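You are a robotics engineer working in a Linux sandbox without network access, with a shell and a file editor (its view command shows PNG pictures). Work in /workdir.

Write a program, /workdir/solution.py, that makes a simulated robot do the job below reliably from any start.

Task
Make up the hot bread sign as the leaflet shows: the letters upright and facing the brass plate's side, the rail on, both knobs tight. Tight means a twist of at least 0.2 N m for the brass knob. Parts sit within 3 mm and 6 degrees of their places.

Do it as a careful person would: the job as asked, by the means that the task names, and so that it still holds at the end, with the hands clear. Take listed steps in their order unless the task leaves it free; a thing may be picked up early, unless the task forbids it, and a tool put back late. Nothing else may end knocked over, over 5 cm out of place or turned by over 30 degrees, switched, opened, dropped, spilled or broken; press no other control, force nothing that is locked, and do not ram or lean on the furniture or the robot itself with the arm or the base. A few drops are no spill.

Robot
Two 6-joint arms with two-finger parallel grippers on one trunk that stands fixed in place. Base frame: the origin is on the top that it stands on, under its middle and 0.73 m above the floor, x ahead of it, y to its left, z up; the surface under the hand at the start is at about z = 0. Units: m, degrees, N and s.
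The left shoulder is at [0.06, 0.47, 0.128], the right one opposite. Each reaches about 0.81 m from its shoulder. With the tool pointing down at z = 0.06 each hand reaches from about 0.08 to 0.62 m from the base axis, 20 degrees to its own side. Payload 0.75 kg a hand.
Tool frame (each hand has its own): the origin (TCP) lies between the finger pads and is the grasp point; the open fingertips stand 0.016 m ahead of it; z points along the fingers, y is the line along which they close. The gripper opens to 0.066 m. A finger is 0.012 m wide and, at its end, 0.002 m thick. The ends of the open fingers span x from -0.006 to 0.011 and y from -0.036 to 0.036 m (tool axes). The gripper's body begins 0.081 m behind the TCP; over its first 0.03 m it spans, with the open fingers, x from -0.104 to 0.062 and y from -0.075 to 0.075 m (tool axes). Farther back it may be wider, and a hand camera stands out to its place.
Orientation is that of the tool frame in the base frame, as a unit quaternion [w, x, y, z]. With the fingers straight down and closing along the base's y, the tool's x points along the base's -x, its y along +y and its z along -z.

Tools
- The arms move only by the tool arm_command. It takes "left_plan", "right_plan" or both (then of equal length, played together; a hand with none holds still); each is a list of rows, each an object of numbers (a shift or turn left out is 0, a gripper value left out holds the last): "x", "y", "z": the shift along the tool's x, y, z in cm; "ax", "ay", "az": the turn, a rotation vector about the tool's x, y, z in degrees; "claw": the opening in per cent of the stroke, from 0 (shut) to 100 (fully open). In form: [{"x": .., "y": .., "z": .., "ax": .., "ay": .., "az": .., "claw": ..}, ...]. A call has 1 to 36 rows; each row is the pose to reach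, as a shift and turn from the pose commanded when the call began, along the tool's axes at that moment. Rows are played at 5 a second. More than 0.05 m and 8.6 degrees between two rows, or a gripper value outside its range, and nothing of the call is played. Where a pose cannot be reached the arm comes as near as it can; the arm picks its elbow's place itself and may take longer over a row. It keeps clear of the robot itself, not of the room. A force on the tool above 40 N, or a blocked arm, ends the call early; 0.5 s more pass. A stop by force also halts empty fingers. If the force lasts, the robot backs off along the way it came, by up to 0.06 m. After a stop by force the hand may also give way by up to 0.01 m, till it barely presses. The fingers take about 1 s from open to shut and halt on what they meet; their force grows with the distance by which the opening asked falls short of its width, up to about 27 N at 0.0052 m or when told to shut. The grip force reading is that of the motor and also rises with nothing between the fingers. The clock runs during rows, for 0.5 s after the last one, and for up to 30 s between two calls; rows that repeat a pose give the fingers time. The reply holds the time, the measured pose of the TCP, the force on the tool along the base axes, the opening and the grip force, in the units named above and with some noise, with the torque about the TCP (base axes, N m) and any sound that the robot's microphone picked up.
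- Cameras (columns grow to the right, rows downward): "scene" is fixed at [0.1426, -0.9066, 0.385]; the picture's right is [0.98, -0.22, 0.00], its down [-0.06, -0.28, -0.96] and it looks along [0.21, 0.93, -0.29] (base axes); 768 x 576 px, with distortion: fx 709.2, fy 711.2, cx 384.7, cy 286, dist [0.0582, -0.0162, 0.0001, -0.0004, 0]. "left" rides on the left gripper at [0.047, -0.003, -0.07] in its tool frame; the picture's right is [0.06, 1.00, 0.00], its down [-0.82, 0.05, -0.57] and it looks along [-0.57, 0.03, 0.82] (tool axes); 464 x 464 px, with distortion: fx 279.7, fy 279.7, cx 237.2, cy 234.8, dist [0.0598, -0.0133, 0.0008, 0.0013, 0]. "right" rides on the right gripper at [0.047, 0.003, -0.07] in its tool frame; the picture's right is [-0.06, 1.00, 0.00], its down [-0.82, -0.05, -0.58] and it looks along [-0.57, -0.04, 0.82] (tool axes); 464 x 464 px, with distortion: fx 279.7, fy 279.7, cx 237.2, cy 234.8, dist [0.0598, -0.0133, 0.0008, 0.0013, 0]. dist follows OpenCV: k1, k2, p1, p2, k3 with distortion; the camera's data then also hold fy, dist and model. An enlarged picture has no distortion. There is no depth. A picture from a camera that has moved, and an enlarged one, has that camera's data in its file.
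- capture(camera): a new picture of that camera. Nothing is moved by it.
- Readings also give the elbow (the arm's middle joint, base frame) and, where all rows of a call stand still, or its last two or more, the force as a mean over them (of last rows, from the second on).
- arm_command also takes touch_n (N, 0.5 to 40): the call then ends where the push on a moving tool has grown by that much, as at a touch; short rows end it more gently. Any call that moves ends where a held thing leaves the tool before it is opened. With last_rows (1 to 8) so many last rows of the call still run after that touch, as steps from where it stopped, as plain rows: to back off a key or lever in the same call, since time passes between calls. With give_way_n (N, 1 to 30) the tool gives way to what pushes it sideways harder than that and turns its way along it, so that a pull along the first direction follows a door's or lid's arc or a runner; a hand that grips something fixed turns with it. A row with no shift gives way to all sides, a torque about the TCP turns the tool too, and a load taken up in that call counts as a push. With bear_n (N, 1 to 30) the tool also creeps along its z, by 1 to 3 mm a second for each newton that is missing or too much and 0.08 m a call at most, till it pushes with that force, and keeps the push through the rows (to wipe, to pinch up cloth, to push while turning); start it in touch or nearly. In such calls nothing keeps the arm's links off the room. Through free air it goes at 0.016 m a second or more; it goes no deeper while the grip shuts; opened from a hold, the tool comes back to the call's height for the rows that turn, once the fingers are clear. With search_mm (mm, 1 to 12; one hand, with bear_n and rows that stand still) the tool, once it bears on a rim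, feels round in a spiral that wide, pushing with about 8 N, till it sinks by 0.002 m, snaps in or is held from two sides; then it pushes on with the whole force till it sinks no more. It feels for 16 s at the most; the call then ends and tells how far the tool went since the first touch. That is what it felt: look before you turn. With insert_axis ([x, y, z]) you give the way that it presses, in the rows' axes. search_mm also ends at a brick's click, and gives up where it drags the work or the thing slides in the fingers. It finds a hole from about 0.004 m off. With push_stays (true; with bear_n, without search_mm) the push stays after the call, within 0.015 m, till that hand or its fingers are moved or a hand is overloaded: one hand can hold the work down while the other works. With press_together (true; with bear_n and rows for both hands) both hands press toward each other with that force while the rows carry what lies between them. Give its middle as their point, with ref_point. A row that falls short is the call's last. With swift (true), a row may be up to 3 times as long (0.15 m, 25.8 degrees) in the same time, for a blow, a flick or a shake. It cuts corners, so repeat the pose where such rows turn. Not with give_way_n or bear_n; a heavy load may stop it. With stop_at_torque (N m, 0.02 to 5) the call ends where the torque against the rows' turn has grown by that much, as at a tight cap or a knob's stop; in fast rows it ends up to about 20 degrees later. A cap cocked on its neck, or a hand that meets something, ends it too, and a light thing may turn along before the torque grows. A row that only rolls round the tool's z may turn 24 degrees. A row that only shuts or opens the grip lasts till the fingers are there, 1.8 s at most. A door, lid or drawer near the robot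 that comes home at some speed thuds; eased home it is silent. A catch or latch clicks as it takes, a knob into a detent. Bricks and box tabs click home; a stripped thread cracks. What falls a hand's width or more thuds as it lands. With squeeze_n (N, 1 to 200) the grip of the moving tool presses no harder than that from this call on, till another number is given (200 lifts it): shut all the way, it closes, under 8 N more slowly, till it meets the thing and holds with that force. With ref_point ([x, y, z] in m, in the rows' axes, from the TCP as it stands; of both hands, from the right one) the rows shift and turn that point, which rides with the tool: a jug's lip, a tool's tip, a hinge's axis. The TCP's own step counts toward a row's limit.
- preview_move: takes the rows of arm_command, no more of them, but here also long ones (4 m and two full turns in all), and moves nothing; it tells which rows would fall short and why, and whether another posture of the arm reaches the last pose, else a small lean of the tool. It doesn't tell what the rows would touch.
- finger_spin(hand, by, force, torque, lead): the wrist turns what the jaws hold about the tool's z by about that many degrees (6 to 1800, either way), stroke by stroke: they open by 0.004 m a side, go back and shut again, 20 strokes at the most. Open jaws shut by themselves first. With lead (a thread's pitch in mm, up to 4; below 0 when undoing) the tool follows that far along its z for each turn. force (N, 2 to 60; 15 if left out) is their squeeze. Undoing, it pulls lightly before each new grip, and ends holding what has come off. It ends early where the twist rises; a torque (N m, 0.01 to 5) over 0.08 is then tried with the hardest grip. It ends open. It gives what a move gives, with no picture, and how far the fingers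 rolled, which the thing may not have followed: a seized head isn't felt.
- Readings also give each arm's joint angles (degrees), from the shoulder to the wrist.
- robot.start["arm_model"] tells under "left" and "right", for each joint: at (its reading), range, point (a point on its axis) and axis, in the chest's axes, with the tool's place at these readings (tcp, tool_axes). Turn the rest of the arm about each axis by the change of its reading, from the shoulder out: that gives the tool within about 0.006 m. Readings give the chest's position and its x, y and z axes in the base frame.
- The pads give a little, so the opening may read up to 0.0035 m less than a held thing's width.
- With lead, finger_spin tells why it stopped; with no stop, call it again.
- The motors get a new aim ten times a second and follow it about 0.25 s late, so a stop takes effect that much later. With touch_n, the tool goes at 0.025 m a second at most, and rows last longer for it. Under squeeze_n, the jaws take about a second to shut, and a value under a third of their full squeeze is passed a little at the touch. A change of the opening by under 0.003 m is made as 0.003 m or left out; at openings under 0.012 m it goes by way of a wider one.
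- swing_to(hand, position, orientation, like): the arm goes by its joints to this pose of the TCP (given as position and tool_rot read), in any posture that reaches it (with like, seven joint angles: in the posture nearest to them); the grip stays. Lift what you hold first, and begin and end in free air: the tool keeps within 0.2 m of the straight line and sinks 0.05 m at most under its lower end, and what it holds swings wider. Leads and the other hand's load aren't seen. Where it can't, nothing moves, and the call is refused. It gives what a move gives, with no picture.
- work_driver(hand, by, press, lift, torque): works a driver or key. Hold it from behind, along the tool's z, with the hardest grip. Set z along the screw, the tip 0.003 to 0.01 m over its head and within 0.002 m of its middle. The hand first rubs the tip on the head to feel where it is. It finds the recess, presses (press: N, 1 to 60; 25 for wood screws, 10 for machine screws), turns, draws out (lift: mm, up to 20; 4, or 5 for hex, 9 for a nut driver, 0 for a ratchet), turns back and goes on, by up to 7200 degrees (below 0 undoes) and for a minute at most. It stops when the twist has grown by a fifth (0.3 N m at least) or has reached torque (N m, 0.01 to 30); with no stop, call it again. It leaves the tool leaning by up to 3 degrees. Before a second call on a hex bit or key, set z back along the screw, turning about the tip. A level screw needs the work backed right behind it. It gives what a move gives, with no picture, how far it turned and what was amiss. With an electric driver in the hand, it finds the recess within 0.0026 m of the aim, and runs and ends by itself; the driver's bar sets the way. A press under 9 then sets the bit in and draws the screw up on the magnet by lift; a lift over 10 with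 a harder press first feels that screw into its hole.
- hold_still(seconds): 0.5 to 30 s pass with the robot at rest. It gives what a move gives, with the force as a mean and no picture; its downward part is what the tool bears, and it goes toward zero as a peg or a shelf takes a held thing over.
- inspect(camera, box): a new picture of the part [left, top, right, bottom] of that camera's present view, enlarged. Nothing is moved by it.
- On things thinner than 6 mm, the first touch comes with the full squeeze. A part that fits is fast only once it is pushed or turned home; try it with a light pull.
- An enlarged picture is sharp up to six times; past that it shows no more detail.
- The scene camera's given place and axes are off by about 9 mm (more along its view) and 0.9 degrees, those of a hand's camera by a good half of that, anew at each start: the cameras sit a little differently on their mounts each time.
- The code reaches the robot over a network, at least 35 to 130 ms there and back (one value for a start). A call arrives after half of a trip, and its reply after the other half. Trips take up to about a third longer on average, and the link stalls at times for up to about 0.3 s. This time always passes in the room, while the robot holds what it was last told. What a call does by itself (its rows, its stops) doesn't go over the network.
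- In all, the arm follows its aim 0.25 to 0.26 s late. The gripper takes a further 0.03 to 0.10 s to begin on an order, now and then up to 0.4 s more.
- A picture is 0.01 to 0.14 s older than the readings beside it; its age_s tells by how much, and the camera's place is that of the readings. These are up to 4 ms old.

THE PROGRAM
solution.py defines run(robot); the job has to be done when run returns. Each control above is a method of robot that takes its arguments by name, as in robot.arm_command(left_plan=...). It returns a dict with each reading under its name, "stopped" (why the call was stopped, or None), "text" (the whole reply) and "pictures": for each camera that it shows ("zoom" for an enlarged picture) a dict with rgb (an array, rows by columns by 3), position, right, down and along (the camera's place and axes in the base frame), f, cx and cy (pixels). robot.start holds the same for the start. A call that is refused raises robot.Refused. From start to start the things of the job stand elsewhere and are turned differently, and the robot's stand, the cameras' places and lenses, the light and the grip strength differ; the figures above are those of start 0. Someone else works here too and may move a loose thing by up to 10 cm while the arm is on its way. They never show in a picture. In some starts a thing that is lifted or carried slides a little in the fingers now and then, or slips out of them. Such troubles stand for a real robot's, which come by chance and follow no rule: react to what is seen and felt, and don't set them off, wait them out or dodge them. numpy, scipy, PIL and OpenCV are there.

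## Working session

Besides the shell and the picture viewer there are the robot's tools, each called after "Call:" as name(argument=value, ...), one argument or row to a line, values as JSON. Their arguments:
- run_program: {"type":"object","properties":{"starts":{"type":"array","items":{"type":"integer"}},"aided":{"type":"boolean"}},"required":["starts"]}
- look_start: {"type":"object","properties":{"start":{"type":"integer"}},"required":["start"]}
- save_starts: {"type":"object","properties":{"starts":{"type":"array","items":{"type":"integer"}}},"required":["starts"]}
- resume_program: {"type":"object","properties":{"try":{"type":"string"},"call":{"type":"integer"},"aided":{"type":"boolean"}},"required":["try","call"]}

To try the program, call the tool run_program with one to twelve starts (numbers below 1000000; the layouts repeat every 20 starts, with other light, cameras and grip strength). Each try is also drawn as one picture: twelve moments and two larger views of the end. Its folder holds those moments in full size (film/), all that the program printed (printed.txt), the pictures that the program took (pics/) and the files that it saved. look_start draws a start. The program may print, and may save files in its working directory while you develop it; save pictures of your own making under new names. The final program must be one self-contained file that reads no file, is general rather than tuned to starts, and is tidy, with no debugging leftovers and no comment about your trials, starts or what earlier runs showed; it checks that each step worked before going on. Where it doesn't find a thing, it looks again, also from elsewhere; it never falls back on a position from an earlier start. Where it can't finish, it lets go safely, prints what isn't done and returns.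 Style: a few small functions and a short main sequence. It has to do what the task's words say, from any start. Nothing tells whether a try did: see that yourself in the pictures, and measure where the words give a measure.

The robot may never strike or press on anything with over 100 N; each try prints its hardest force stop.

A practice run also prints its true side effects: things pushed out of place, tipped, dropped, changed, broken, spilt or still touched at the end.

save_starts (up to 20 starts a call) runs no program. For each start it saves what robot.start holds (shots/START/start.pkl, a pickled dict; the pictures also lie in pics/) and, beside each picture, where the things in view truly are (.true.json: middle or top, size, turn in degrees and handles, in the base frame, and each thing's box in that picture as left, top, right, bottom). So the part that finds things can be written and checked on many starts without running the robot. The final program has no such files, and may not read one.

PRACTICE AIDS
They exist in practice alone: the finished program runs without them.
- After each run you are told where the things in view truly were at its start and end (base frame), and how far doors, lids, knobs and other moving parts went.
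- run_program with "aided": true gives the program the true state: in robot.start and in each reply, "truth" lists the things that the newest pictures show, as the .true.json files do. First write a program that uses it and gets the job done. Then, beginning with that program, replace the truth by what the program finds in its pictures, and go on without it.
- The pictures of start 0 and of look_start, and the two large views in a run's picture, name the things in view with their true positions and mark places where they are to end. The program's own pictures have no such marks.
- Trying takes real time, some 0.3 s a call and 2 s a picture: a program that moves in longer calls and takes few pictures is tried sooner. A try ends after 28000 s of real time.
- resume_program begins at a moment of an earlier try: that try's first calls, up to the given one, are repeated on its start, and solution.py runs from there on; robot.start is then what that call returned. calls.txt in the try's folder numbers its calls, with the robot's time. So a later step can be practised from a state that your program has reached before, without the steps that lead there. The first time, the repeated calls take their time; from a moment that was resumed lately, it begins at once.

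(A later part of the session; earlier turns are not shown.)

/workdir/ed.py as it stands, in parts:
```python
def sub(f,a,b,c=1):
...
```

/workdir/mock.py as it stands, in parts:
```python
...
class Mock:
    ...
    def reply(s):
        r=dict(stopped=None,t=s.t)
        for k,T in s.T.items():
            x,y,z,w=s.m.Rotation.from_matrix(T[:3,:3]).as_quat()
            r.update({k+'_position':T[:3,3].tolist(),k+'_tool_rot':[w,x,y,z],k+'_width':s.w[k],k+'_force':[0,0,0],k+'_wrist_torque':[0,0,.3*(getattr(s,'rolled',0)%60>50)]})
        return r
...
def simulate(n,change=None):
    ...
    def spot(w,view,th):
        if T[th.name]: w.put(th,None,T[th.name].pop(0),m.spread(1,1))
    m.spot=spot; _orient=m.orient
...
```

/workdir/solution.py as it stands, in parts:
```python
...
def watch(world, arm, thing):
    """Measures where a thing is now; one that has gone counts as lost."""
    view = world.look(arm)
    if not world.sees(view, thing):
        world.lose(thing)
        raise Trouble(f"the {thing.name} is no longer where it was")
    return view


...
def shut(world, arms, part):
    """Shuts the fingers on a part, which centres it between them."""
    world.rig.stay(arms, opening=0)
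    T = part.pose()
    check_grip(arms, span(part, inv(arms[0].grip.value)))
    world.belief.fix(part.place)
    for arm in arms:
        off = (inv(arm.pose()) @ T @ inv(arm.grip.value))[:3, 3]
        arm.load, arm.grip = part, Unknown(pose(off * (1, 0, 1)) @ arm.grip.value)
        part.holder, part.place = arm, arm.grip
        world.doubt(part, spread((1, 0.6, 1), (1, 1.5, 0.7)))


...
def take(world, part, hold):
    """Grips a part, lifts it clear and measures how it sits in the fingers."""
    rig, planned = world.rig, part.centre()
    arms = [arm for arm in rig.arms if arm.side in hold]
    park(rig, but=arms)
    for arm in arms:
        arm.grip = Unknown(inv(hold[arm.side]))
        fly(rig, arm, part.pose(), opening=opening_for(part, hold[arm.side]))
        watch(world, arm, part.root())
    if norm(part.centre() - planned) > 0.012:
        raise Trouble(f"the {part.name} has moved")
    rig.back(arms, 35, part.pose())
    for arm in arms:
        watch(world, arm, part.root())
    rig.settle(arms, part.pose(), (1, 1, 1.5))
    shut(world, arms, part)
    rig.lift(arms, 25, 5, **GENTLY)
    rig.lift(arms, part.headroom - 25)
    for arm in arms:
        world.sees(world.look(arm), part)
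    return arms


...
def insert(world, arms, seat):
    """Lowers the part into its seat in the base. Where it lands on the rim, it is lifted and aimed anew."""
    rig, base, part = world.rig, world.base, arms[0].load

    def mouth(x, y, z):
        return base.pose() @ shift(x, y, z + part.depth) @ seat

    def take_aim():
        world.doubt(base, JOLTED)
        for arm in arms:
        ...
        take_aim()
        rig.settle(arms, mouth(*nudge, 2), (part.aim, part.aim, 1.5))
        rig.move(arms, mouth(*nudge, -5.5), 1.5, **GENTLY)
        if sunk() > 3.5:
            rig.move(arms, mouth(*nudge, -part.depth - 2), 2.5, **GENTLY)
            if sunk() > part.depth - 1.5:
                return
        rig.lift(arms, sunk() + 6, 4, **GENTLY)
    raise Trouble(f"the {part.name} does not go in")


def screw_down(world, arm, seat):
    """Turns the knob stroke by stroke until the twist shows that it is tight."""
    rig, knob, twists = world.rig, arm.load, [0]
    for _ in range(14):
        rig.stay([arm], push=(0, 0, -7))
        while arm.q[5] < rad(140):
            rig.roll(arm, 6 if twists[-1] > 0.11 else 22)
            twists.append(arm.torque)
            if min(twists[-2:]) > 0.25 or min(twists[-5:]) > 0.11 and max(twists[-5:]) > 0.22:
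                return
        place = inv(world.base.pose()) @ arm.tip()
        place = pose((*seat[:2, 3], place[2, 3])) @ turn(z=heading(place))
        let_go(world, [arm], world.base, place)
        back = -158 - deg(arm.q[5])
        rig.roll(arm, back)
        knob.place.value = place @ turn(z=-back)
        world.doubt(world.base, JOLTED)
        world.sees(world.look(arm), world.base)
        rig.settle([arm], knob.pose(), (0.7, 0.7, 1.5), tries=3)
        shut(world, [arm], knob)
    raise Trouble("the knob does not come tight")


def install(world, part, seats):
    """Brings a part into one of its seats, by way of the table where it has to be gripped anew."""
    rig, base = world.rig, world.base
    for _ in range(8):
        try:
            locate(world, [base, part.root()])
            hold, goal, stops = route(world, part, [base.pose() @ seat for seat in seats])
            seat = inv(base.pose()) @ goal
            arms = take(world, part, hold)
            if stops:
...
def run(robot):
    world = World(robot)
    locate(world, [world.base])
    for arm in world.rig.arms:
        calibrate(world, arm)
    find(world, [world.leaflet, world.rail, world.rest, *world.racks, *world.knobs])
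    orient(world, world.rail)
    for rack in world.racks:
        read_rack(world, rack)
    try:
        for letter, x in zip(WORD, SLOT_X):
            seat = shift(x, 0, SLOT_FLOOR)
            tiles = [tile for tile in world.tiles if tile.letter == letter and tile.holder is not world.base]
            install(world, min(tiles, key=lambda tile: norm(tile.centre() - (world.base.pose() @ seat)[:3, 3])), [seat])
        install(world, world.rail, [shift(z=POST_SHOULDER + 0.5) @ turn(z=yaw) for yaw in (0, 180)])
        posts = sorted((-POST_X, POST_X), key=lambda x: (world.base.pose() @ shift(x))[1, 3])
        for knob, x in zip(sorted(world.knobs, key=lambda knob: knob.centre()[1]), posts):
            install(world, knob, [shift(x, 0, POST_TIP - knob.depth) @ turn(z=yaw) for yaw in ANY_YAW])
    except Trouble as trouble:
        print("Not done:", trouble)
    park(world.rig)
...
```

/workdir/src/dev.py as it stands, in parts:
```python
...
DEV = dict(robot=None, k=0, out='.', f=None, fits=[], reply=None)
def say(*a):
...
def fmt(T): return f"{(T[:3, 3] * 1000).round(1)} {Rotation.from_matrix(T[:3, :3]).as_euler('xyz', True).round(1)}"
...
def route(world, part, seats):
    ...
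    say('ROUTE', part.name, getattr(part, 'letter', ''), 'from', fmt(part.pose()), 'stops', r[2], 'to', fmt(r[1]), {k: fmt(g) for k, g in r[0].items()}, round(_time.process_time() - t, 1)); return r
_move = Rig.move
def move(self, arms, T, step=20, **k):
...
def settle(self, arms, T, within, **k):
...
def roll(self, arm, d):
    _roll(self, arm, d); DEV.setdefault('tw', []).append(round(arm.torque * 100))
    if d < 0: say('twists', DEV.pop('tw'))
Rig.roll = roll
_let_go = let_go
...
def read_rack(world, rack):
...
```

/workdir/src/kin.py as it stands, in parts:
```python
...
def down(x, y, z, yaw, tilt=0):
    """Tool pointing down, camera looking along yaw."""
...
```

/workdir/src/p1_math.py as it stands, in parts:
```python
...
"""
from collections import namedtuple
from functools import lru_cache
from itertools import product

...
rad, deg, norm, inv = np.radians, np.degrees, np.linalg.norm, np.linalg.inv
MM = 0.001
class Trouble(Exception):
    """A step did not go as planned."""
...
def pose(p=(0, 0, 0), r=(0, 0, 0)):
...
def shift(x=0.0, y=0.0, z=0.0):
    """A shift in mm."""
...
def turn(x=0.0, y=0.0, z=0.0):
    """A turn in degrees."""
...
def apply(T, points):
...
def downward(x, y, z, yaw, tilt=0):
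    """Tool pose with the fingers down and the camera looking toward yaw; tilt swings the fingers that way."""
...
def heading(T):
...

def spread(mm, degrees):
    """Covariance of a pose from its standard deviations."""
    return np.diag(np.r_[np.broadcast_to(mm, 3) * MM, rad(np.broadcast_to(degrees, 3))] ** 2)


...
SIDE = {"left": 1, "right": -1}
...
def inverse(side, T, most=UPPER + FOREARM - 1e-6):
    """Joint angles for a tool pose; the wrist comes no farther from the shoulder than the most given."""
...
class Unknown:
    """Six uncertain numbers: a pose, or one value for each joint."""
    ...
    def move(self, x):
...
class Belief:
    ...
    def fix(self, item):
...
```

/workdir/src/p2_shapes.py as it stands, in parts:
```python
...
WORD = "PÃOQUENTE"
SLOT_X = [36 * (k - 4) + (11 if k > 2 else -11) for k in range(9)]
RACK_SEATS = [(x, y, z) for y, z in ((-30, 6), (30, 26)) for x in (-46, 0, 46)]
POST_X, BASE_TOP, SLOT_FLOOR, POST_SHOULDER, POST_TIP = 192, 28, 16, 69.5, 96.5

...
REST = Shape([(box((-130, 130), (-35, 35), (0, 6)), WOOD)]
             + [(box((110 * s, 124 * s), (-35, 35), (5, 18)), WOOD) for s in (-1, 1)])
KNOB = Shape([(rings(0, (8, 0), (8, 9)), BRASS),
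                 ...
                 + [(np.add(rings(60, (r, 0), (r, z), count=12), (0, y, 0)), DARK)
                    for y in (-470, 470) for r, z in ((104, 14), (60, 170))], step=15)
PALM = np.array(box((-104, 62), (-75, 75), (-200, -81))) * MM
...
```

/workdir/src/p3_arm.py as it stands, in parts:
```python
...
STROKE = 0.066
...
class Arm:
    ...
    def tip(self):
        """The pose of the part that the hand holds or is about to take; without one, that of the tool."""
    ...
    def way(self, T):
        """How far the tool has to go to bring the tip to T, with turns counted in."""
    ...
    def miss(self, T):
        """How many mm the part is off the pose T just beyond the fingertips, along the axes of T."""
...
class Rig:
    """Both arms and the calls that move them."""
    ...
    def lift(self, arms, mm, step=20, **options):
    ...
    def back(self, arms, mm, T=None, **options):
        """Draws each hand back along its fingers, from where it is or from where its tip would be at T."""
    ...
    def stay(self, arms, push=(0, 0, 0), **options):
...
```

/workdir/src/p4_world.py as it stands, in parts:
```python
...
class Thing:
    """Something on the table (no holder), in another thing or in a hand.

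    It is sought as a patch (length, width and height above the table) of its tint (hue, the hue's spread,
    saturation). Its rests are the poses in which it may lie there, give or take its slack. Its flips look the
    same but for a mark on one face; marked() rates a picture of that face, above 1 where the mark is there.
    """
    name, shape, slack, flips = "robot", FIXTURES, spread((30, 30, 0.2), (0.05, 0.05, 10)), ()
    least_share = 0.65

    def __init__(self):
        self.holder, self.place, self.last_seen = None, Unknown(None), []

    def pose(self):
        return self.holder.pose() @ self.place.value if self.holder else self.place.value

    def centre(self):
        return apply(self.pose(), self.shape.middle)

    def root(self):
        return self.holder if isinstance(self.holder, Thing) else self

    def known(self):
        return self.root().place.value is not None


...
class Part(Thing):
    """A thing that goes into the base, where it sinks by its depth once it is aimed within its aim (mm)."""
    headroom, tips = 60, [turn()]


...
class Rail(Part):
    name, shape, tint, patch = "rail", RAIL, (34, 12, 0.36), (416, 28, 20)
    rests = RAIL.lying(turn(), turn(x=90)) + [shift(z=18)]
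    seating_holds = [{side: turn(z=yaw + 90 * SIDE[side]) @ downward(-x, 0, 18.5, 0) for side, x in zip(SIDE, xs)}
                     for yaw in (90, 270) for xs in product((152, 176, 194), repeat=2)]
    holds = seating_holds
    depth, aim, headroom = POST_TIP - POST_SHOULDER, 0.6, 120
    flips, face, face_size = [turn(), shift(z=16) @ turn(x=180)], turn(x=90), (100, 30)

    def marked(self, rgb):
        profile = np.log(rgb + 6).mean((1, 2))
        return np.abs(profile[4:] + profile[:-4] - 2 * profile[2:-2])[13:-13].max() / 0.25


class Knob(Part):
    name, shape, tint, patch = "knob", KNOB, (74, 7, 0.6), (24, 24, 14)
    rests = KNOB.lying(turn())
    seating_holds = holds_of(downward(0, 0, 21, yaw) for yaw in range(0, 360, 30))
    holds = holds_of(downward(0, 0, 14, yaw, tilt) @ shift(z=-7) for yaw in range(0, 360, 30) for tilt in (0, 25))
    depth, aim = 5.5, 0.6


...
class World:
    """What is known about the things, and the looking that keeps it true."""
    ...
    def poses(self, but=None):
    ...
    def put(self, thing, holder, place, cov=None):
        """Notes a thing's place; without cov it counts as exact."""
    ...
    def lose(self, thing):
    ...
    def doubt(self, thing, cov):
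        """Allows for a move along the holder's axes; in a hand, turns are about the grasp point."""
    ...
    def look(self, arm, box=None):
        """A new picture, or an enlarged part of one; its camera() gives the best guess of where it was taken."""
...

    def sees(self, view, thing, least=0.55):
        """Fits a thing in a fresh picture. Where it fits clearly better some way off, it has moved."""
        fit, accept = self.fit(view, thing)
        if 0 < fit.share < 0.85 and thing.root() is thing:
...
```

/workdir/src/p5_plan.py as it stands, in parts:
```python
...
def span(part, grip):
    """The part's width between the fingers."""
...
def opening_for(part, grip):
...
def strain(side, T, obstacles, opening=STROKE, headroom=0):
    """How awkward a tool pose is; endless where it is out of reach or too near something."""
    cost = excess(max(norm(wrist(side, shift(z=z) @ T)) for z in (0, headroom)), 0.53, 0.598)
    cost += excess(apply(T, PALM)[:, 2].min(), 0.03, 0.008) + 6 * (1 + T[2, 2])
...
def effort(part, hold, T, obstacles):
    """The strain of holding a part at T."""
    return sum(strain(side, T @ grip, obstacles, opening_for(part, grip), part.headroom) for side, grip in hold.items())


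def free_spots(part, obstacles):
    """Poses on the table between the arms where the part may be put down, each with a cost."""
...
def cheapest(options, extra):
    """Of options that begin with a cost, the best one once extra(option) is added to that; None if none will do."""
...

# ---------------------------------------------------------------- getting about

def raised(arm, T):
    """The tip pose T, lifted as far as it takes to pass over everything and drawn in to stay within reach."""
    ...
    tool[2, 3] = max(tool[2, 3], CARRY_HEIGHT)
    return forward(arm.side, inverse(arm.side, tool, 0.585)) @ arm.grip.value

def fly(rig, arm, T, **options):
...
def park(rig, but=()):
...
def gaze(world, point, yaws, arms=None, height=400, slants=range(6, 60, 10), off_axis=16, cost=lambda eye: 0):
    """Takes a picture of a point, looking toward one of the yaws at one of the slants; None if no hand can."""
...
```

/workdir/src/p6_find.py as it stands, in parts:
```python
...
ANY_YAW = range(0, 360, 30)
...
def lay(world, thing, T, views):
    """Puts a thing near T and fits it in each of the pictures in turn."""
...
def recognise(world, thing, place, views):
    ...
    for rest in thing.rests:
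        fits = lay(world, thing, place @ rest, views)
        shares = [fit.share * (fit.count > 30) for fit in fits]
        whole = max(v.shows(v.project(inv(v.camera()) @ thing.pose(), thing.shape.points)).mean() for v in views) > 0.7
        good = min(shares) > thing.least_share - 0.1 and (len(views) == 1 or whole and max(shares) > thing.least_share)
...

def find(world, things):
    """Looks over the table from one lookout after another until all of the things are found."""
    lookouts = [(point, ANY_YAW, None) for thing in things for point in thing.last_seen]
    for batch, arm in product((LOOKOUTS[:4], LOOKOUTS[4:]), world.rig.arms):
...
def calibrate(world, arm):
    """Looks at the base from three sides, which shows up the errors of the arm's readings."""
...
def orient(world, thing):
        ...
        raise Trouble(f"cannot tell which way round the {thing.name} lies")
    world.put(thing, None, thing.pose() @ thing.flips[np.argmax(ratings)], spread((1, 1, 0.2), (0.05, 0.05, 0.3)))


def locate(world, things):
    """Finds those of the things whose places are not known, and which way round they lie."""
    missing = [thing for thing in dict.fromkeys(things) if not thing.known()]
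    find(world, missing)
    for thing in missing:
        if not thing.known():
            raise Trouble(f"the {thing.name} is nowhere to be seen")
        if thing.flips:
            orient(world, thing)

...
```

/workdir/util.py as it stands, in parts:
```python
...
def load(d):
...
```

```bash
cd /workdir && export OMP_NUM_THREADS=1 OPENBLAS_NUM_THREADS=1 && cp src/p7_job.py old/p7_v1.py && cat > src/p7_job.py <<'E'


# ---------------------------------------------------------------- handling parts

GENTLY = dict(push=(0, 0, 0))


def watch(world, arm, thing):
    """Measures where a thing is now, and makes sure that it has not been moved."""
    before, view = apply(thing.pose(), thing.shape.points), world.look(arm)
    if not world.sees(view, thing) or norm(apply(thing.pose(), thing.shape.points) - before, axis=1).max() > 0.008:
        raise Trouble(f"the {thing.name} is no longer where it was")


def gripping(arm):
    return abs(arm.width - span(arm.load, inv(arm.grip.value))) < 0.004


def check_grip(arms):
    if not all(map(gripping, arms)):
        raise Trouble(f"the fingers do not hold the {arms[0].load.name}")


def reach(world, part, hold):
    """Brings the open fingers round a part, looking at it on the way."""
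    rig, landmark = world.rig, part.holder if isinstance(part.holder, Rack) else part
    arms = [arm for arm in rig.arms if arm.side in hold]
    park(rig, but=[*arms, part.holder])
    for arm in arms:
        grip = hold[arm.side]
        arm.grip = Unknown(inv(grip))
        fly(rig, arm, part.pose() @ grip @ shift(z=-90) @ inv(grip), opening=opening_for(part, grip))
        watch(world, arm, landmark)
    rig.back(arms, 35, part.pose())
    for arm in arms:
        watch(world, arm, landmark)
    rig.settle(arms, part.pose(), (1, 1, 1.5))
    return arms


def shut(world, arms, part):
    """Shuts the fingers on a part, which centres it between them."""
    world.rig.stay(arms, opening=0)
    T = part.pose()
    world.belief.fix(part.place)
    for arm in arms:
        off = (inv(arm.pose()) @ T @ inv(arm.grip.value))[:3, 3]
        arm.load, arm.grip = part, Unknown(pose(off * (1, 0, 1)) @ arm.grip.value)
        part.holder, part.place = arm, arm.grip
        world.doubt(part, spread((1, 0.6, 1), (1, 1.5, 0.7)))
    check_grip(arms)


def let_go(world, arms):
    world.rig.stay(arms, opening=opening_for(arms[0].load, inv(arms[0].grip.value)))
    for arm in arms:
        world.belief.fix(arm.grip)
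        arm.load = None


def take(world, part, hold):
    """Grips a part, lifts it clear and measures how it sits in the fingers."""
    part.failed_holds.append(hold)
    arms = reach(world, part, hold)
    shut(world, arms, part)
    world.rig.lift(arms, 25, 5, **GENTLY)
    world.rig.lift(arms, part.headroom - 25)
    check_grip(arms)
    part.failed_holds.pop()
    for arm in arms:
        world.sees(world.look(arm), part)
    return arms


def carry(rig, arms, T):
    if len(arms) == 1:
        fly(rig, arms[0], T)
    rig.move(arms, T)
    check_grip(arms)


def set_down(world, arms, T):
    rig, part = world.rig, arms[0].load
    for height in (part.headroom, 12):
        carry(rig, arms, shift(z=height) @ T) if height > 12 else rig.move(arms, shift(z=height) @ T)
        for arm in arms:
            view = world.look(arm)
            world.sees(view, world.base)
            world.sees(view, part)
    rig.settle(arms, shift(z=4) @ T, 1.5)
    rig.move(arms, shift(z=-2) @ T, 1.5, **GENTLY)
    let_go(world, arms)
    world.put(part, None, T, spread((2, 2, 0.2), (0.1, 0.1, 2)))
    rig.back(arms, 40)


def put_aside(world, arms):
    """Stands the part on a free spot; the rail may also go on its rest."""
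    part, hold = arms[0].load, {arm.side: inv(arm.grip.value) for arm in arms}
    obstacles = world.poses(but=part)
    spots = free_spots(part, obstacles)
    if part is world.rail and world.rest.known():
        spots += [(0, world.rest.pose() @ shift(z=REST_TOP) @ turn(z=yaw)) for yaw in (0, 180)]
    spot = cheapest(spots, lambda spot: effort(part, hold, spot[1], obstacles))
    if spot is None:
        raise Trouble(f"there is no room to put the {part.name} down")
    set_down(world, arms, spot[1])


def turn_upright(world, part):
    """One hand lifts a part that lies on its side or back. The other takes it over by its top and puts it down."""
    rig, lying = world.rig, part.pose()
    first, second, T = meeting(world, part)
    giver = take(world, part, first)
    carry(rig, giver, rolled(T, lying))
    rig.move(giver, T)
    taker = reach(world, part, second)
    shut(world, taker, part)
    let_go(world, giver)
    rig.back(giver, 90)
    park(rig, but=taker)
    rig.move(taker, rolled(T, np.eye(4)))
    put_aside(world, taker)


# ---------------------------------------------------------------- making up the sign

NUDGES = [(0, 0), (0, 0), (-1, 0), (1, 0), (0, 1), (0, -1), (-1, -1), (1, 1), (-1, 1), (1, -1), (-2, 0), (2, 0)]
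JOLTED, WORKED_LOOSE = spread((0.5, 0.5, 0), (0, 0, 0.2)), spread((0.3, 0.2, 0.5), (0.7, 1, 0.3))
SEATED = spread((0.3, 0.3, 0.7), 0.3)


def insert(world, arms, seat):
    """Lowers the part into its seat in the base. Where it lands on the rim, it is lifted and aimed anew."""
    rig, base, part = world.rig, world.base, arms[0].load

    def mouth(x, y, z):
        return base.pose() @ shift(x, y, z + part.depth) @ seat

    def sunk():
        return min(-arm.miss(mouth(0, 0, 0))[2] for arm in arms)

    def take_aim():
        check_grip(arms)
        world.doubt(base, JOLTED)
        for arm in arms:
            view = world.look(arm)
            world.sees(view, base)
            if part is not world.rail:  # whose edges do not show against the base
                world.doubt(part, WORKED_LOOSE)
                world.sees(view, part)

    carry(rig, arms, mouth(0, 0, 55))
    world.doubt(base, JOLTED)
    for arm in arms:
        watch(world, arm, base)
    take_aim()
    for nudge in NUDGES:
        rig.settle(arms, mouth(*nudge, 6), (1, 1, 2), tries=2)
        take_aim()
        rig.settle(arms, mouth(*nudge, 2), (part.aim, part.aim, 1.5))
        rig.move(arms, mouth(*nudge, -5.5), 1.5, **GENTLY)
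        if sunk() > 3.5:
            rig.move(arms, mouth(*nudge, -part.depth - 2), 2.5, **GENTLY)
            if sunk() > part.depth - 2.5:
                return check_grip(arms)
        rig.lift(arms, sunk() + 6, 4, **GENTLY)
    raise Trouble(f"the {part.name} does not go in")


def install(world, part, seats):
    """Brings a part into one of its seats, by way of the table where it has to be gripped anew."""
    base = world.base
    while part.holder is not base:
        locate(world, [base, part.root()])
        if part.pose()[2, 2] < 0.9:
            turn_upright(world, part)
        hold, goal, stops = route(world, part, [base.pose() @ seat for seat in seats])
        seat = inv(base.pose()) @ goal
        arms = take(world, part, hold)
        if stops:
            set_down(world, arms, goal)
        else:
            insert(world, arms, seat)
            let_go(world, arms)
            world.put(part, base, seat, SEATED)
            world.doubt(base, JOLTED)
            world.rig.back(arms, 40)
            for arm in arms:
                watch(world, arm, part)
    world.belief.fix(part.place)


def stroke(rig, arm):
    """Turns the knob as far as the wrist goes, pressing on it. Tells whether the twist shows it to be tight."""
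    twists = [0] * 4
    rig.stay([arm], opening=0)
    rig.stay([arm], push=(0, 0, -7))
    while arm.q[5] < rad(140) and (min(twists[-4:]) < 0.1 or np.mean(twists[-4:]) < 0.26):
        rig.roll(arm, 6 if twists[-1] > 0.13 else 22)
        twists.append(arm.torque)
    return arm.q[5] < rad(140)


def tighten(world, knob):
    """Screws a knob down its post, gripping it anew for each stroke."""
    rig, base, post = world.rig, world.base, knob.place.value[:2, 3]
    hold = route(world, knob, [knob.pose()])[0]
    world.doubt(knob, SEATED)
    [arm] = reach(world, knob, hold)
    for _ in range(12):
        rig.roll(arm, -158 - deg(arm.q[5]))
        place = inv(base.pose()) @ arm.tip()
        world.put(knob, base, pose((*post, knob.place.value[2, 3])) @ turn(z=heading(place)), SEATED)
        world.doubt(base, JOLTED)
        watch(world, arm, knob)
        rig.settle([arm], knob.pose(), (0.6, 0.6, 1.2), tries=4)
        height = arm.tip()[2, 3]
        tight = stroke(rig, arm)
        knob.place.value = shift(z=np.clip((arm.tip()[2, 3] - height) / MM, -0.85, 0)) @ knob.place.value
        rig.stay([arm], opening=opening_for(knob, hold[arm.side]))
        if tight and knob.place.value[2, 3] < (RAIL_TOP + 2.5) * MM:
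            return rig.back([arm], 40)
    raise Trouble("the knob does not come tight")


def draw_back(world):
    """Gets the hands away from whatever they touch. A part that is no longer between the fingers is lost."""
    rig = world.rig
    for arm in rig.arms:
        part = arm.load
        if part and not gripping(arm):
            let_go(world, [arm])
            if not any(other.load is part for other in rig.arms):
                world.lose(part)
        elif not part:
            rig.stay([arm], opening=min(arm.width + 0.01, STROKE))
    rig.back(rig.arms, 50)


def review(world, thing):
    """Looks whether a thing is where it is thought to be. A long one may seem so when it is not, and is sought anew."""
    holding = [arm for arm in world.rig.arms if arm.load is thing]
    if holding:
        put_aside(world, holding)
    elif thing.known():
        views = (gaze(world, thing.centre(), range(yaw, yaw + 120, 30), height=300) for yaw in (-60, 60, 180))
        if thing.holder is None and thing.shape.size[0] > 0.1 or not any(v and world.sees(v, thing) for v in views):
            world.lose(thing)
    locate(world, [thing.root()])


def persist(world, step, *arguments):
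    """Does a step. After a failure it frees the hands, looks at the things anew and tries again."""
    parts = arguments[:1]
    for attempt in range(8):
        try:
            if attempt:
                draw_back(world)
                for thing in dict.fromkeys([*set(parts) & {world.rail}, world.base, *(p.root() for p in parts), *parts]):
                    review(world, thing)
            return step(world, *arguments)
        except Trouble as trouble:
            print("Setback:", trouble)
    raise Trouble("too many setbacks")


def survey(world):
    """Finds the things on the table and reads the letters."""
    locate(world, [world.base])
    for arm in world.rig.arms:
        calibrate(world, arm)
    find(world, [world.leaflet, world.rail, world.rest, *world.racks, *world.knobs])
    locate(world, [world.rail, *world.racks, *world.knobs])
    for rack in world.racks:
        read_rack(world, rack)
    if Counter(WORD) - Counter(tile.letter for tile in world.tiles):
        for rack in world.racks:
            world.lose(rack)
        raise Trouble("some letters were not found")


def run(robot):
    world = World(robot)
    try:
        persist(world, survey)
        for letter, x in zip(WORD, SLOT_X):
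            seat = shift(x, 0, SLOT_FLOOR)
            tiles = [tile for tile in world.tiles if tile.letter == letter and tile.holder is not world.base]
            persist(world, install, min(tiles, key=lambda tile: norm(tile.centre() - (world.base.pose() @ seat)[:3, 3])), [seat])
        persist(world, install, world.rail, [shift(z=POST_SHOULDER + 0.5) @ turn(z=yaw) for yaw in (0, 180)])
        posts = sorted((-POST_X, POST_X), key=lambda x: (world.base.pose() @ shift(x))[1, 3])
        for knob, x in zip(sorted(world.knobs, key=lambda knob: knob.centre()[1]), posts):
            persist(world, install, knob, [shift(x, 0, POST_TIP - knob.depth) @ turn(z=yaw) for yaw in ANY_YAW])
            persist(world, tighten, knob)
        park(world.rig)
    except Trouble as trouble:
        print("Not done:", trouble)
E
python3 - <<'E'
from ed import sub
sub('p1_math.py','from collections import namedtuple','from collections import Counter, namedtuple')
sub('p1_math.py','''def spread(''','''def rolled(T, like):
    """The pose T, turned about its level x axis until the same side is up as in the other pose."""
    return T @ turn(x=deg(np.arctan2(like[2, 1], like[2, 2]) - np.arctan2(T[2, 1], T[2, 2])))


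def spread(''')
sub('p2_shapes.py','POST_X, BASE_TOP, SLOT_FLOOR, POST_SHOULDER, POST_TIP = 192, 28, 16, 69.5, 96.5','POST_X, BASE_TOP, SLOT_FLOOR, POST_SHOULDER, RAIL_TOP, POST_TIP, REST_TOP = 192, 28, 16, 69.5, 85.5, 96.5, 18')
sub('p2_shapes.py','(-35, 35), (5, 18))','(-35, 35), (5, REST_TOP))')
sub('p4_world.py','[shift(z=18)]','[shift(z=REST_TOP)]')
sub('p4_world.py','''    least_share = 0.65

    def __init__(self):
        self.holder, self.place, self.last_seen = None, Unknown(None), []
''','''    least_share, oriented = 0.65, True

    def __init__(self):
        self.holder, self.place, self.last_seen, self.failed_holds = None, Unknown(None), [], []
''')
sub('p4_world.py','headroom, tips = 60, [turn()]','headroom, handovers = 60, []')
sub('p4_world.py','''    holds = seating_holds
''','''    holds = seating_holds
    handovers = [(shift(-x, 0, 8) @ turn(x=roll) @ downward(0, 0, 10.5 if roll == 180 else 12, a), downward(x, 0, 18.5, b))
                 for x, roll, a, b in product((-17, 17), (90, 180, 270), (0, 180), (0, 180))]
''')
sub('p4_world.py','''for yaw in range(0, 360, 30) for tilt in (0, 25))''','''
                     for yaw in range(0, 360, 30) for tilt in (0, 25, -25))''')
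sub('p4_world.py','shift(z=-7) \n','shift(z=-7)\n')
sub('p4_world.py','''    def sees(self, view, thing, least=0.55):
        """Fits a thing in a fresh picture. Where it fits clearly better some way off, it has moved."""
''','''    def sees(self, view, thing):
        """Fits a thing in a fresh picture. Where it fits clearly better some way off, it has moved."""
        least = thing.least_share - 0.1
''')
sub('p5_plan.py','0.53, 0.598)','0.51, 0.576)')
sub('p5_plan.py','tool, 0.585))','tool, 0.57))')
sub('p2_shapes.py','((104, 14), (60, 170))','((104, 14), (80, 170))')
sub('p5_plan.py','''    return sum(strain(side, T @ grip, obstacles, opening_for(part, grip), part.headroom) for side, grip in hold.items())
''','''    strains = [strain(side, T @ grip, obstacles, opening_for(part, grip), part.headroom) for side, grip in hold.items()]
    return sum(strains) + sum(hold is failed for failed in part.failed_holds)
''')
sub('p5_plan.py','''

# ---------------------------------------------------------------- getting about''','''

def meeting(world, part):
    """How one hand picks up a part that is not upright, how the other takes it over, and where."""
    obstacles, options = world.poses(but=part), []
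    places = [shift(x, 0, 230) @ turn(z=yaw) @ turn(x=roll)
              for x, yaw, roll in product((250, 290), (0, 180), (-90, -45, 45, 90))]
    for (first, second), (giver, taker) in product(part.handovers, permutations(SIDE)):
        cost = effort(part, {giver: first}, part.pose(), obstacles)
        options += [(cost, {giver: first}, {taker: second}, T) for T in places]
    best = cheapest(options, lambda option: effort(part, option[1] | option[2], option[3], obstacles))
    if best is None:
        raise Trouble(f"the {part.name} cannot be gripped where it lies")
    return best[1:]


# ---------------------------------------------------------------- getting about''')
sub('p1_math.py','import product','import permutations, product')
sub('p6_find.py','''        lay(world, thing, place @ rest, views)
    return good''','''        lay(world, thing, place @ rest, views)
        thing.oriented = not thing.flips
    return good''')
sub('p6_find.py','''(0.05, 0.05, 0.3)))
''','''(0.05, 0.05, 0.3)))
    thing.oriented = True
''')
sub('p6_find.py','''    missing = [thing for thing in dict.fromkeys(things) if not thing.known()]
    find(world, missing)
    for thing in missing:
''','''    find(world, things)
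    for thing in things:
''')
sub('p6_find.py','        if thing.flips:\n','        if not thing.oriented:\n')
sub('dev.py','''_move = Rig.move''','''_meeting = meeting
def meeting(world, part):
    t = _time.process_time(); r = _meeting(world, part)
    say('MEET', part.name, fmt(part.pose()), {k: (fmt(g), deg(inverse(k, r[2] @ g)).round()) for k, g in (r[0] | r[1]).items()}, fmt(r[2]), round(_time.process_time() - t, 1)); return r
_stroke = stroke
def stroke(rig, arm):
    DEV['tw'] = []; r = _stroke(rig, arm); say('twists', r, DEV.pop('tw'), arm.width); return r
_move = Rig.move''')
sub('dev.py',"    if d < 0: say('twists', DEV.pop('tw'))\n","")
sub('/workdir/mock.py',".3*(getattr(s,'rolled',0)%60>50)",".3*(getattr(s,'rolled',0)%100>90)")
sub('/workdir/mock.py',"w.put(th,None,T[th.name].pop(0),m.spread(1,1))","w.put(th,None,T[th.name].pop(0),m.spread(1,1)); th.oriented=not th.flips")
E
./build.sh && time python3 mock.py 2>&1 | cut -c1-250
```

```text
Setback: the tile cannot be gripped where it lies
Setback: the base is nowhere to be seen
Setback: the base is nowhere to be seen
Setback: the base is nowhere to be seen
Setback: the base is nowhere to be seen
Setback: the base is nowhere to be seen
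Setback: the base is nowhere to be seen
Setback: the base is nowhere to be seen
Not done: too many setbacks
Setback: the tile cannot be gripped where it lies
Setback: the base is nowhere to be seen
Setback: the base is nowhere to be seen
Setback: the base is nowhere to be seen
Setback: the base is nowhere to be seen
Setback: the base is nowhere to be seen
Setback: the base is nowhere to be seen
Setback: the base is nowhere to be seen
Not done: too many setbacks
Setback: the rail cannot be gripped where it lies
Setback: the rail is nowhere to be seen
Setback: the rail is nowhere to be seen
Setback: the rail is nowhere to be seen
Setback: the rail is nowhere to be seen
Setback: the rail is nowhere to be seen
Setback: the rail is nowhere to be seen
Setback: the rail is nowhere to be seen
Not done: too many setbacks
0 calls 706 t 854 cpu 31 {'load-other hand': (-6, 345), 'load-tile': (-5, 356), 'hand-knob': (-2, 397), 'hand-leaflet': (8, 534), 'hand-rail': (-5, 686)}
1 calls 769 t 972 cpu 40 {'load-other hand': (-7, 388), 'load-tile': (-5, 399), 'hand-knob': (-2, 440), 'hand-rail': (-3, 558)}
2 calls 666 t 802 cpu 35 {'load-other hand': (-7, 285), 'load-tile': (-5, 296), 'hand-knob': (-2, 356), 'hand-rail': (-6, 646)}
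3 calls 684 t 821 cpu 32 {'load-other hand': (-6, 323), 'load-tile': (-5, 334), 'hand-knob': (-2, 376), 'hand-rail': (-2, 664)}
4 calls 708 t 892 cpu 38 {'load-other hand': (-7, 327), 'load-tile': (-5, 338), 'hand-knob': (-2, 685), 'hand-robot': (11, 528), 'hand-rail': (-7, 688)}
5 calls 770 t 971 cpu 37 {'load-other hand': (-6, 409), 'load-tile': (-5, 420), 'hand-knob': (-2, 569), 'hand-rail': (-6, 750)}
6 calls 421 t 805 cpu 36 {}
7 calls 684 t 824 cpu 30 {'hand-robot': (6, 174), 'load-other hand': (-6, 323), 'load-tile': (-5, 334), 'hand-knob': (-2, 376), 'hand-rail': (-2, 495), 'hand-leaflet': (5, 517)}
8 calls 684 t 814 cpu 26 {'load-other hand': (-6, 323), 'load-tile': (-5, 334), 'hand-knob': (-2, 375), 'hand-rail': (-3, 492)}
9 calls 731 t 921 cpu 31 {'load-other hand': (-7, 370), 'load-tile': (-5, 381), 'hand-knob': (-2, 422), 'hand-rail': (-5, 711)}
10 calls 727 t 1206 cpu 58 {'hand-robot': (9, 174), 'hand-other hand': (0, 369)}
11 calls 684 t 825 cpu 31 {'load-other hand': (-6, 323), 'load-tile': (-5, 334), 'hand-knob': (-2, 375), 'hand-rail': (-3, 492)}
12 calls 629 t 1060 cpu 49 {'hand-robot': (10, 41)}
13 calls 711 t 869 cpu 33 {'load-other hand': (-7, 350), 'load-tile': (-5, 361), 'hand-knob': (-2, 403), 'hand-rail': (-7, 691)}
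14 calls 674 t 1129 cpu 49 {}
15 calls 496 t 897 cpu 40 {}
16 calls 708 t 893 cpu 34 {'load-other hand': (-7, 327), 'load-tile': (-5, 338), 'hand-knob': (-2, 399), 'hand-rail': (-4, 688)}
17 calls 666 t 805 cpu 29 {'hand-robot': (10, 276), 'load-other hand': (-6, 305), 'load-tile': (-5, 316), 'hand-knob': (-2, 356), 'hand-leaflet': (11, 499), 'hand-rail': (-3, 646)}
18 calls 748 t 922 cpu 34 {'load-other hand': (-7, 387), 'load-tile': (-5, 398), 'hand-knob': (-2, 438), 'hand-rail': (-5, 728)}
19 calls 657 t 1118 cpu 51 {'hand-robot': (10, 278)}
real	6m21.860s
user	12m18.325s
sys	0m0.640s
```

```bash
cd /workdir && for n in 6 10 12 14 15 19; do echo == $n; grep -E "FOUND (base|rail |letter|leaf)" /tmp/mock$n/dev.txt | cut -d' ' -f3- | tr '\n' ';'; echo; grep -E "ROUTE|MEET|TROUBLE" /tmp/mock$n/dev.txt | grep -B2 -m1 TROUBLE | cut -c1-330; done; for n in 0 7 17; do grep -E "ROUTE knob" /tmp/mock$n/dev.txt | cut -c1-200; done
```

```text
== 6
base [331. -4. 0.] [0. 0. -91.];rail [429. -25. 18.] [0. 0. -87.];rail rest [429. -25. 0.] [0. 0. -87.];leaflet None;letter rack [254.8 340.3 0. ] [0. 0. -74.];letter rack [238.1 -394.3 0. ] [0. 0. -104.];
76 TROUBLE the tile cannot be gripped where it lies
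== 10
base [210. 89. 0.] [0. 0. 85.];rail [407. 58.7 13. ] [-90. -0. -95.];rail rest [346. 68. 0.] [0. 0. -89.];leaflet [459.1 127.6 0. ] [0. 0. -88.];letter rack [247.8 430.7 0. ] [0. 0. -106.];letter rack [126.2 -262.7 0. ] [0. 0. -103.];
324 ROUTE tile E from [120. 30. 0.] [0. 0. -90.] stops 0 to [223.5 243.4 16. ] [0. 0. 85.] {'left': '[3. 0. 50.] [180. 0. 180.]'} 0.0
348 MEET rail [407. 58.7 13. ] [-90. -0. -95.] {'left': ('[-17. -12. 8.] [-90. 0. 0.]', array([-58., 6., 1., -31., 47., -44.])), 'right': ('[17. 0. 18.5] [180. 0. -0.]', array([61., 1., 8., 29., 44., 47.]))} [250. 0. 230.] [-45. 0. 180.] 0.0
382 TROUBLE the rail cannot be gripped where it lies
== 12
base [276. -8. 0.] [0. 0. -89.];rail [172. -28. 0.] [0. 0. 89.];rail rest [380. 20. 0.] [0. 0. -90.];leaflet [436. 35.7 0. ] [0. 0. -91.];letter rack [245.8 381.3 0. ] [0. 0. -74.];letter rack [242. -364. 0.] [0. 0. -88.];
241 ROUTE tile T from [262. 433.8 26. ] [0. 0. -74.] stops 1 to [120. 30. 0.] [0. 0. -90.] {'left': '[3. 0. 50.] [180. 0. 180.]'} 0.5
261 ROUTE tile T from [120. 30. 0.] [0. 0. -90.] stops 0 to [278.1 -127. 16. ] [0. 0. -89.] {'right': '[-3. 0. 50.] [180. 0. -0.]'} 0.0
285 TROUBLE the tile cannot be gripped where it lies
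== 14
base [293. -24. 0.] [0. 0. -90.];rail [509. 44. 16.] [-180. 0. -91.];rail rest [446.5 -55.3 0. ] [0. 0. 89.6];leaflet [529.3 -81.7 0.1] [0. 0. -91.1];letter rack [307.6 319.2 0. ] [0. 0. -55.];letter rack [259.9 -411.9 0. ] [0. 0. -86.];
285 ROUTE tile E from [256.6 339.7 6. ] [0. 0. -55.] stops 1 to [150. 0. 0.] [0. 0. 180.] {'left': '[3. 0. 50.] [180. 0. 180.]'} 0.6
306 ROUTE tile E from [150. 0. 0.] [0. 0. 180.] stops 0 to [293. -179. 16.] [0. 0. -90.] {'right': '[-3. 0. 50.] [180. 0. -0.]'} 0.0
330 TROUBLE the rail cannot be gripped where it lies
== 15
base [256. -5. 0.] [0. 0. -94.];rail [405. -36. 18.] [0. 0. -90.];rail rest [410.1 -34.7 0. ] [0. 0. 90.1];leaflet [498.4 -64.7 0.1] [0. 0. -87.6];letter rack [219. 387.2 0. ] [0. 0. -105.];letter rack [239. -353.2 0. ] [0. 0. -69.];
103 ROUTE tile Ã from [150. 0. 0.] [0. 0. 0.] stops 0 to [264.3 113.7 16. ] [0. 0. -94.] {'left': '[3. 0. 50.] [180. 0. 180.]'} 0.0
127 ROUTE tile O from [250.5 -299.6 26. ] [0. 0. -69.] stops 0 to [261.8 77.8 16. ] [0. 0. -94.] {'right': '[-2.8 0. 51.1] [180. 22. -0.]'} 0.0
151 TROUBLE the tile cannot be gripped where it lies
== 19
base [245. 0. 0.] [0. 0. -79.];rail [464. 93. 0.] [0. 0. -91.];rail rest [402. 60. 0.] [0. 0. -94.];leaflet [508.5 -24.3 0.1] [0. 0. -94.2];letter rack [208.5 324.1 0. ] [0. 0. -62.];letter rack [292.6 -338.7 0. ] [0. 0. -113.];
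268 ROUTE tile E from [160.4 350.6 6. ] [0. 0. -62.] stops 1 to [150. 0. 0.] [0. 0. 0.] {'left': '[3. 0. 50.] [180. 0. 180.]'} 0.6
289 ROUTE tile E from [150. 0. 0.] [0. 0. 0.] stops 0 to [274.6 -152.2 16. ] [0. 0. -79.] {'right': '[-3. 0. 50.] [180. 0. -0.]'} 0.0
313 TROUBLE the rail cannot be gripped where it lies
359 ROUTE knob from [520. -387. 0.] [0. 0. -123.] stops 0 to [311.1 -190.9 91. ] [0. 0. -54.] {'right': '[0. 0. 21.] [-180. 0. -120.]'} 0.2
384 ROUTE knob from [311.1 -190.9 91. ] [0. 0. -54.] stops 0 to [311.1 -190.9 91. ] [0. 0. -54.] {'right': '[0. 0. 21.] [-180. 0. -120.]'} 0.0
526 ROUTE knob from [512. 215. 0.] [0. 0. -165.] stops 0 to [270.9 190.9 91. ] [0. 0. -84.] {'left': '[0. 0. 21.] [-180. 0. -120.]'} 0.2
550 ROUTE knob from [270.9 190.9 91. ] [0. 0. -84.] stops 0 to [270.9 190.9 91. ] [0. 0. -84.] {'left': '[0. 0. 21.] [-180. 0. -150.]'} 0.0
337 ROUTE knob from [454. -234. 0.] [0. 0. 153.] stops 0 to [207.7 -95.3 91. ] [0. 0. -85.] {'right': '[0. 0. 21.] [180. 0. -30.]'} 0.2
362 ROUTE knob from [207.7 -95.3 91. ] [0. 0. -85.] stops 0 to [207.7 -95.3 91. ] [0. 0. -85.] {'right': '[0. 0. 21.] [-180. 0. -90.]'} 0.0
504 ROUTE knob from [516. 432. 0.] [0. 0. 16.] stops 0 to [174.3 287.3 91. ] [0. 0. -55.] {'left': '[0. 0. 21.] [180. 0. 180.]'} 0.1
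528 ROUTE knob from [174.3 287.3 91. ] [0. 0. -55.] stops 0 to [174.3 287.3 91. ] [0. 0. -55.] {'left': '[0. 0. 21.] [180. 0. 180.]'} 0.0
319 ROUTE knob from [522. -350. 0.] [0. 0. -44.] stops 0 to [226.4 -158.6 91. ] [0. 0. 7.] {'right': '[0. 0. 21.] [180. 0. 180.]'} 0.1
344 ROUTE knob from [226.4 -158.6 91. ] [0. 0. 7.] stops 0 to [226.4 -158.6 91. ] [0. 0. 7.] {'right': '[0. 0. 21.] [180. 0. 180.]'} 0.0
486 ROUTE knob from [513. 404. 0.] [0. 0. 160.] stops 0 to [179.6 222.6 91. ] [0. 0. 7.] {'left': '[0. 0. 21.] [180. 0. 30.]'} 0.1
510 ROUTE knob from [179.6 222.6 91. ] [0. 0. 7.] stops 0 to [179.6 222.6 91. ] [0. 0. 7.] {'left': '[0. 0. 21.] [180. 0. 180.]'} 0.0
```

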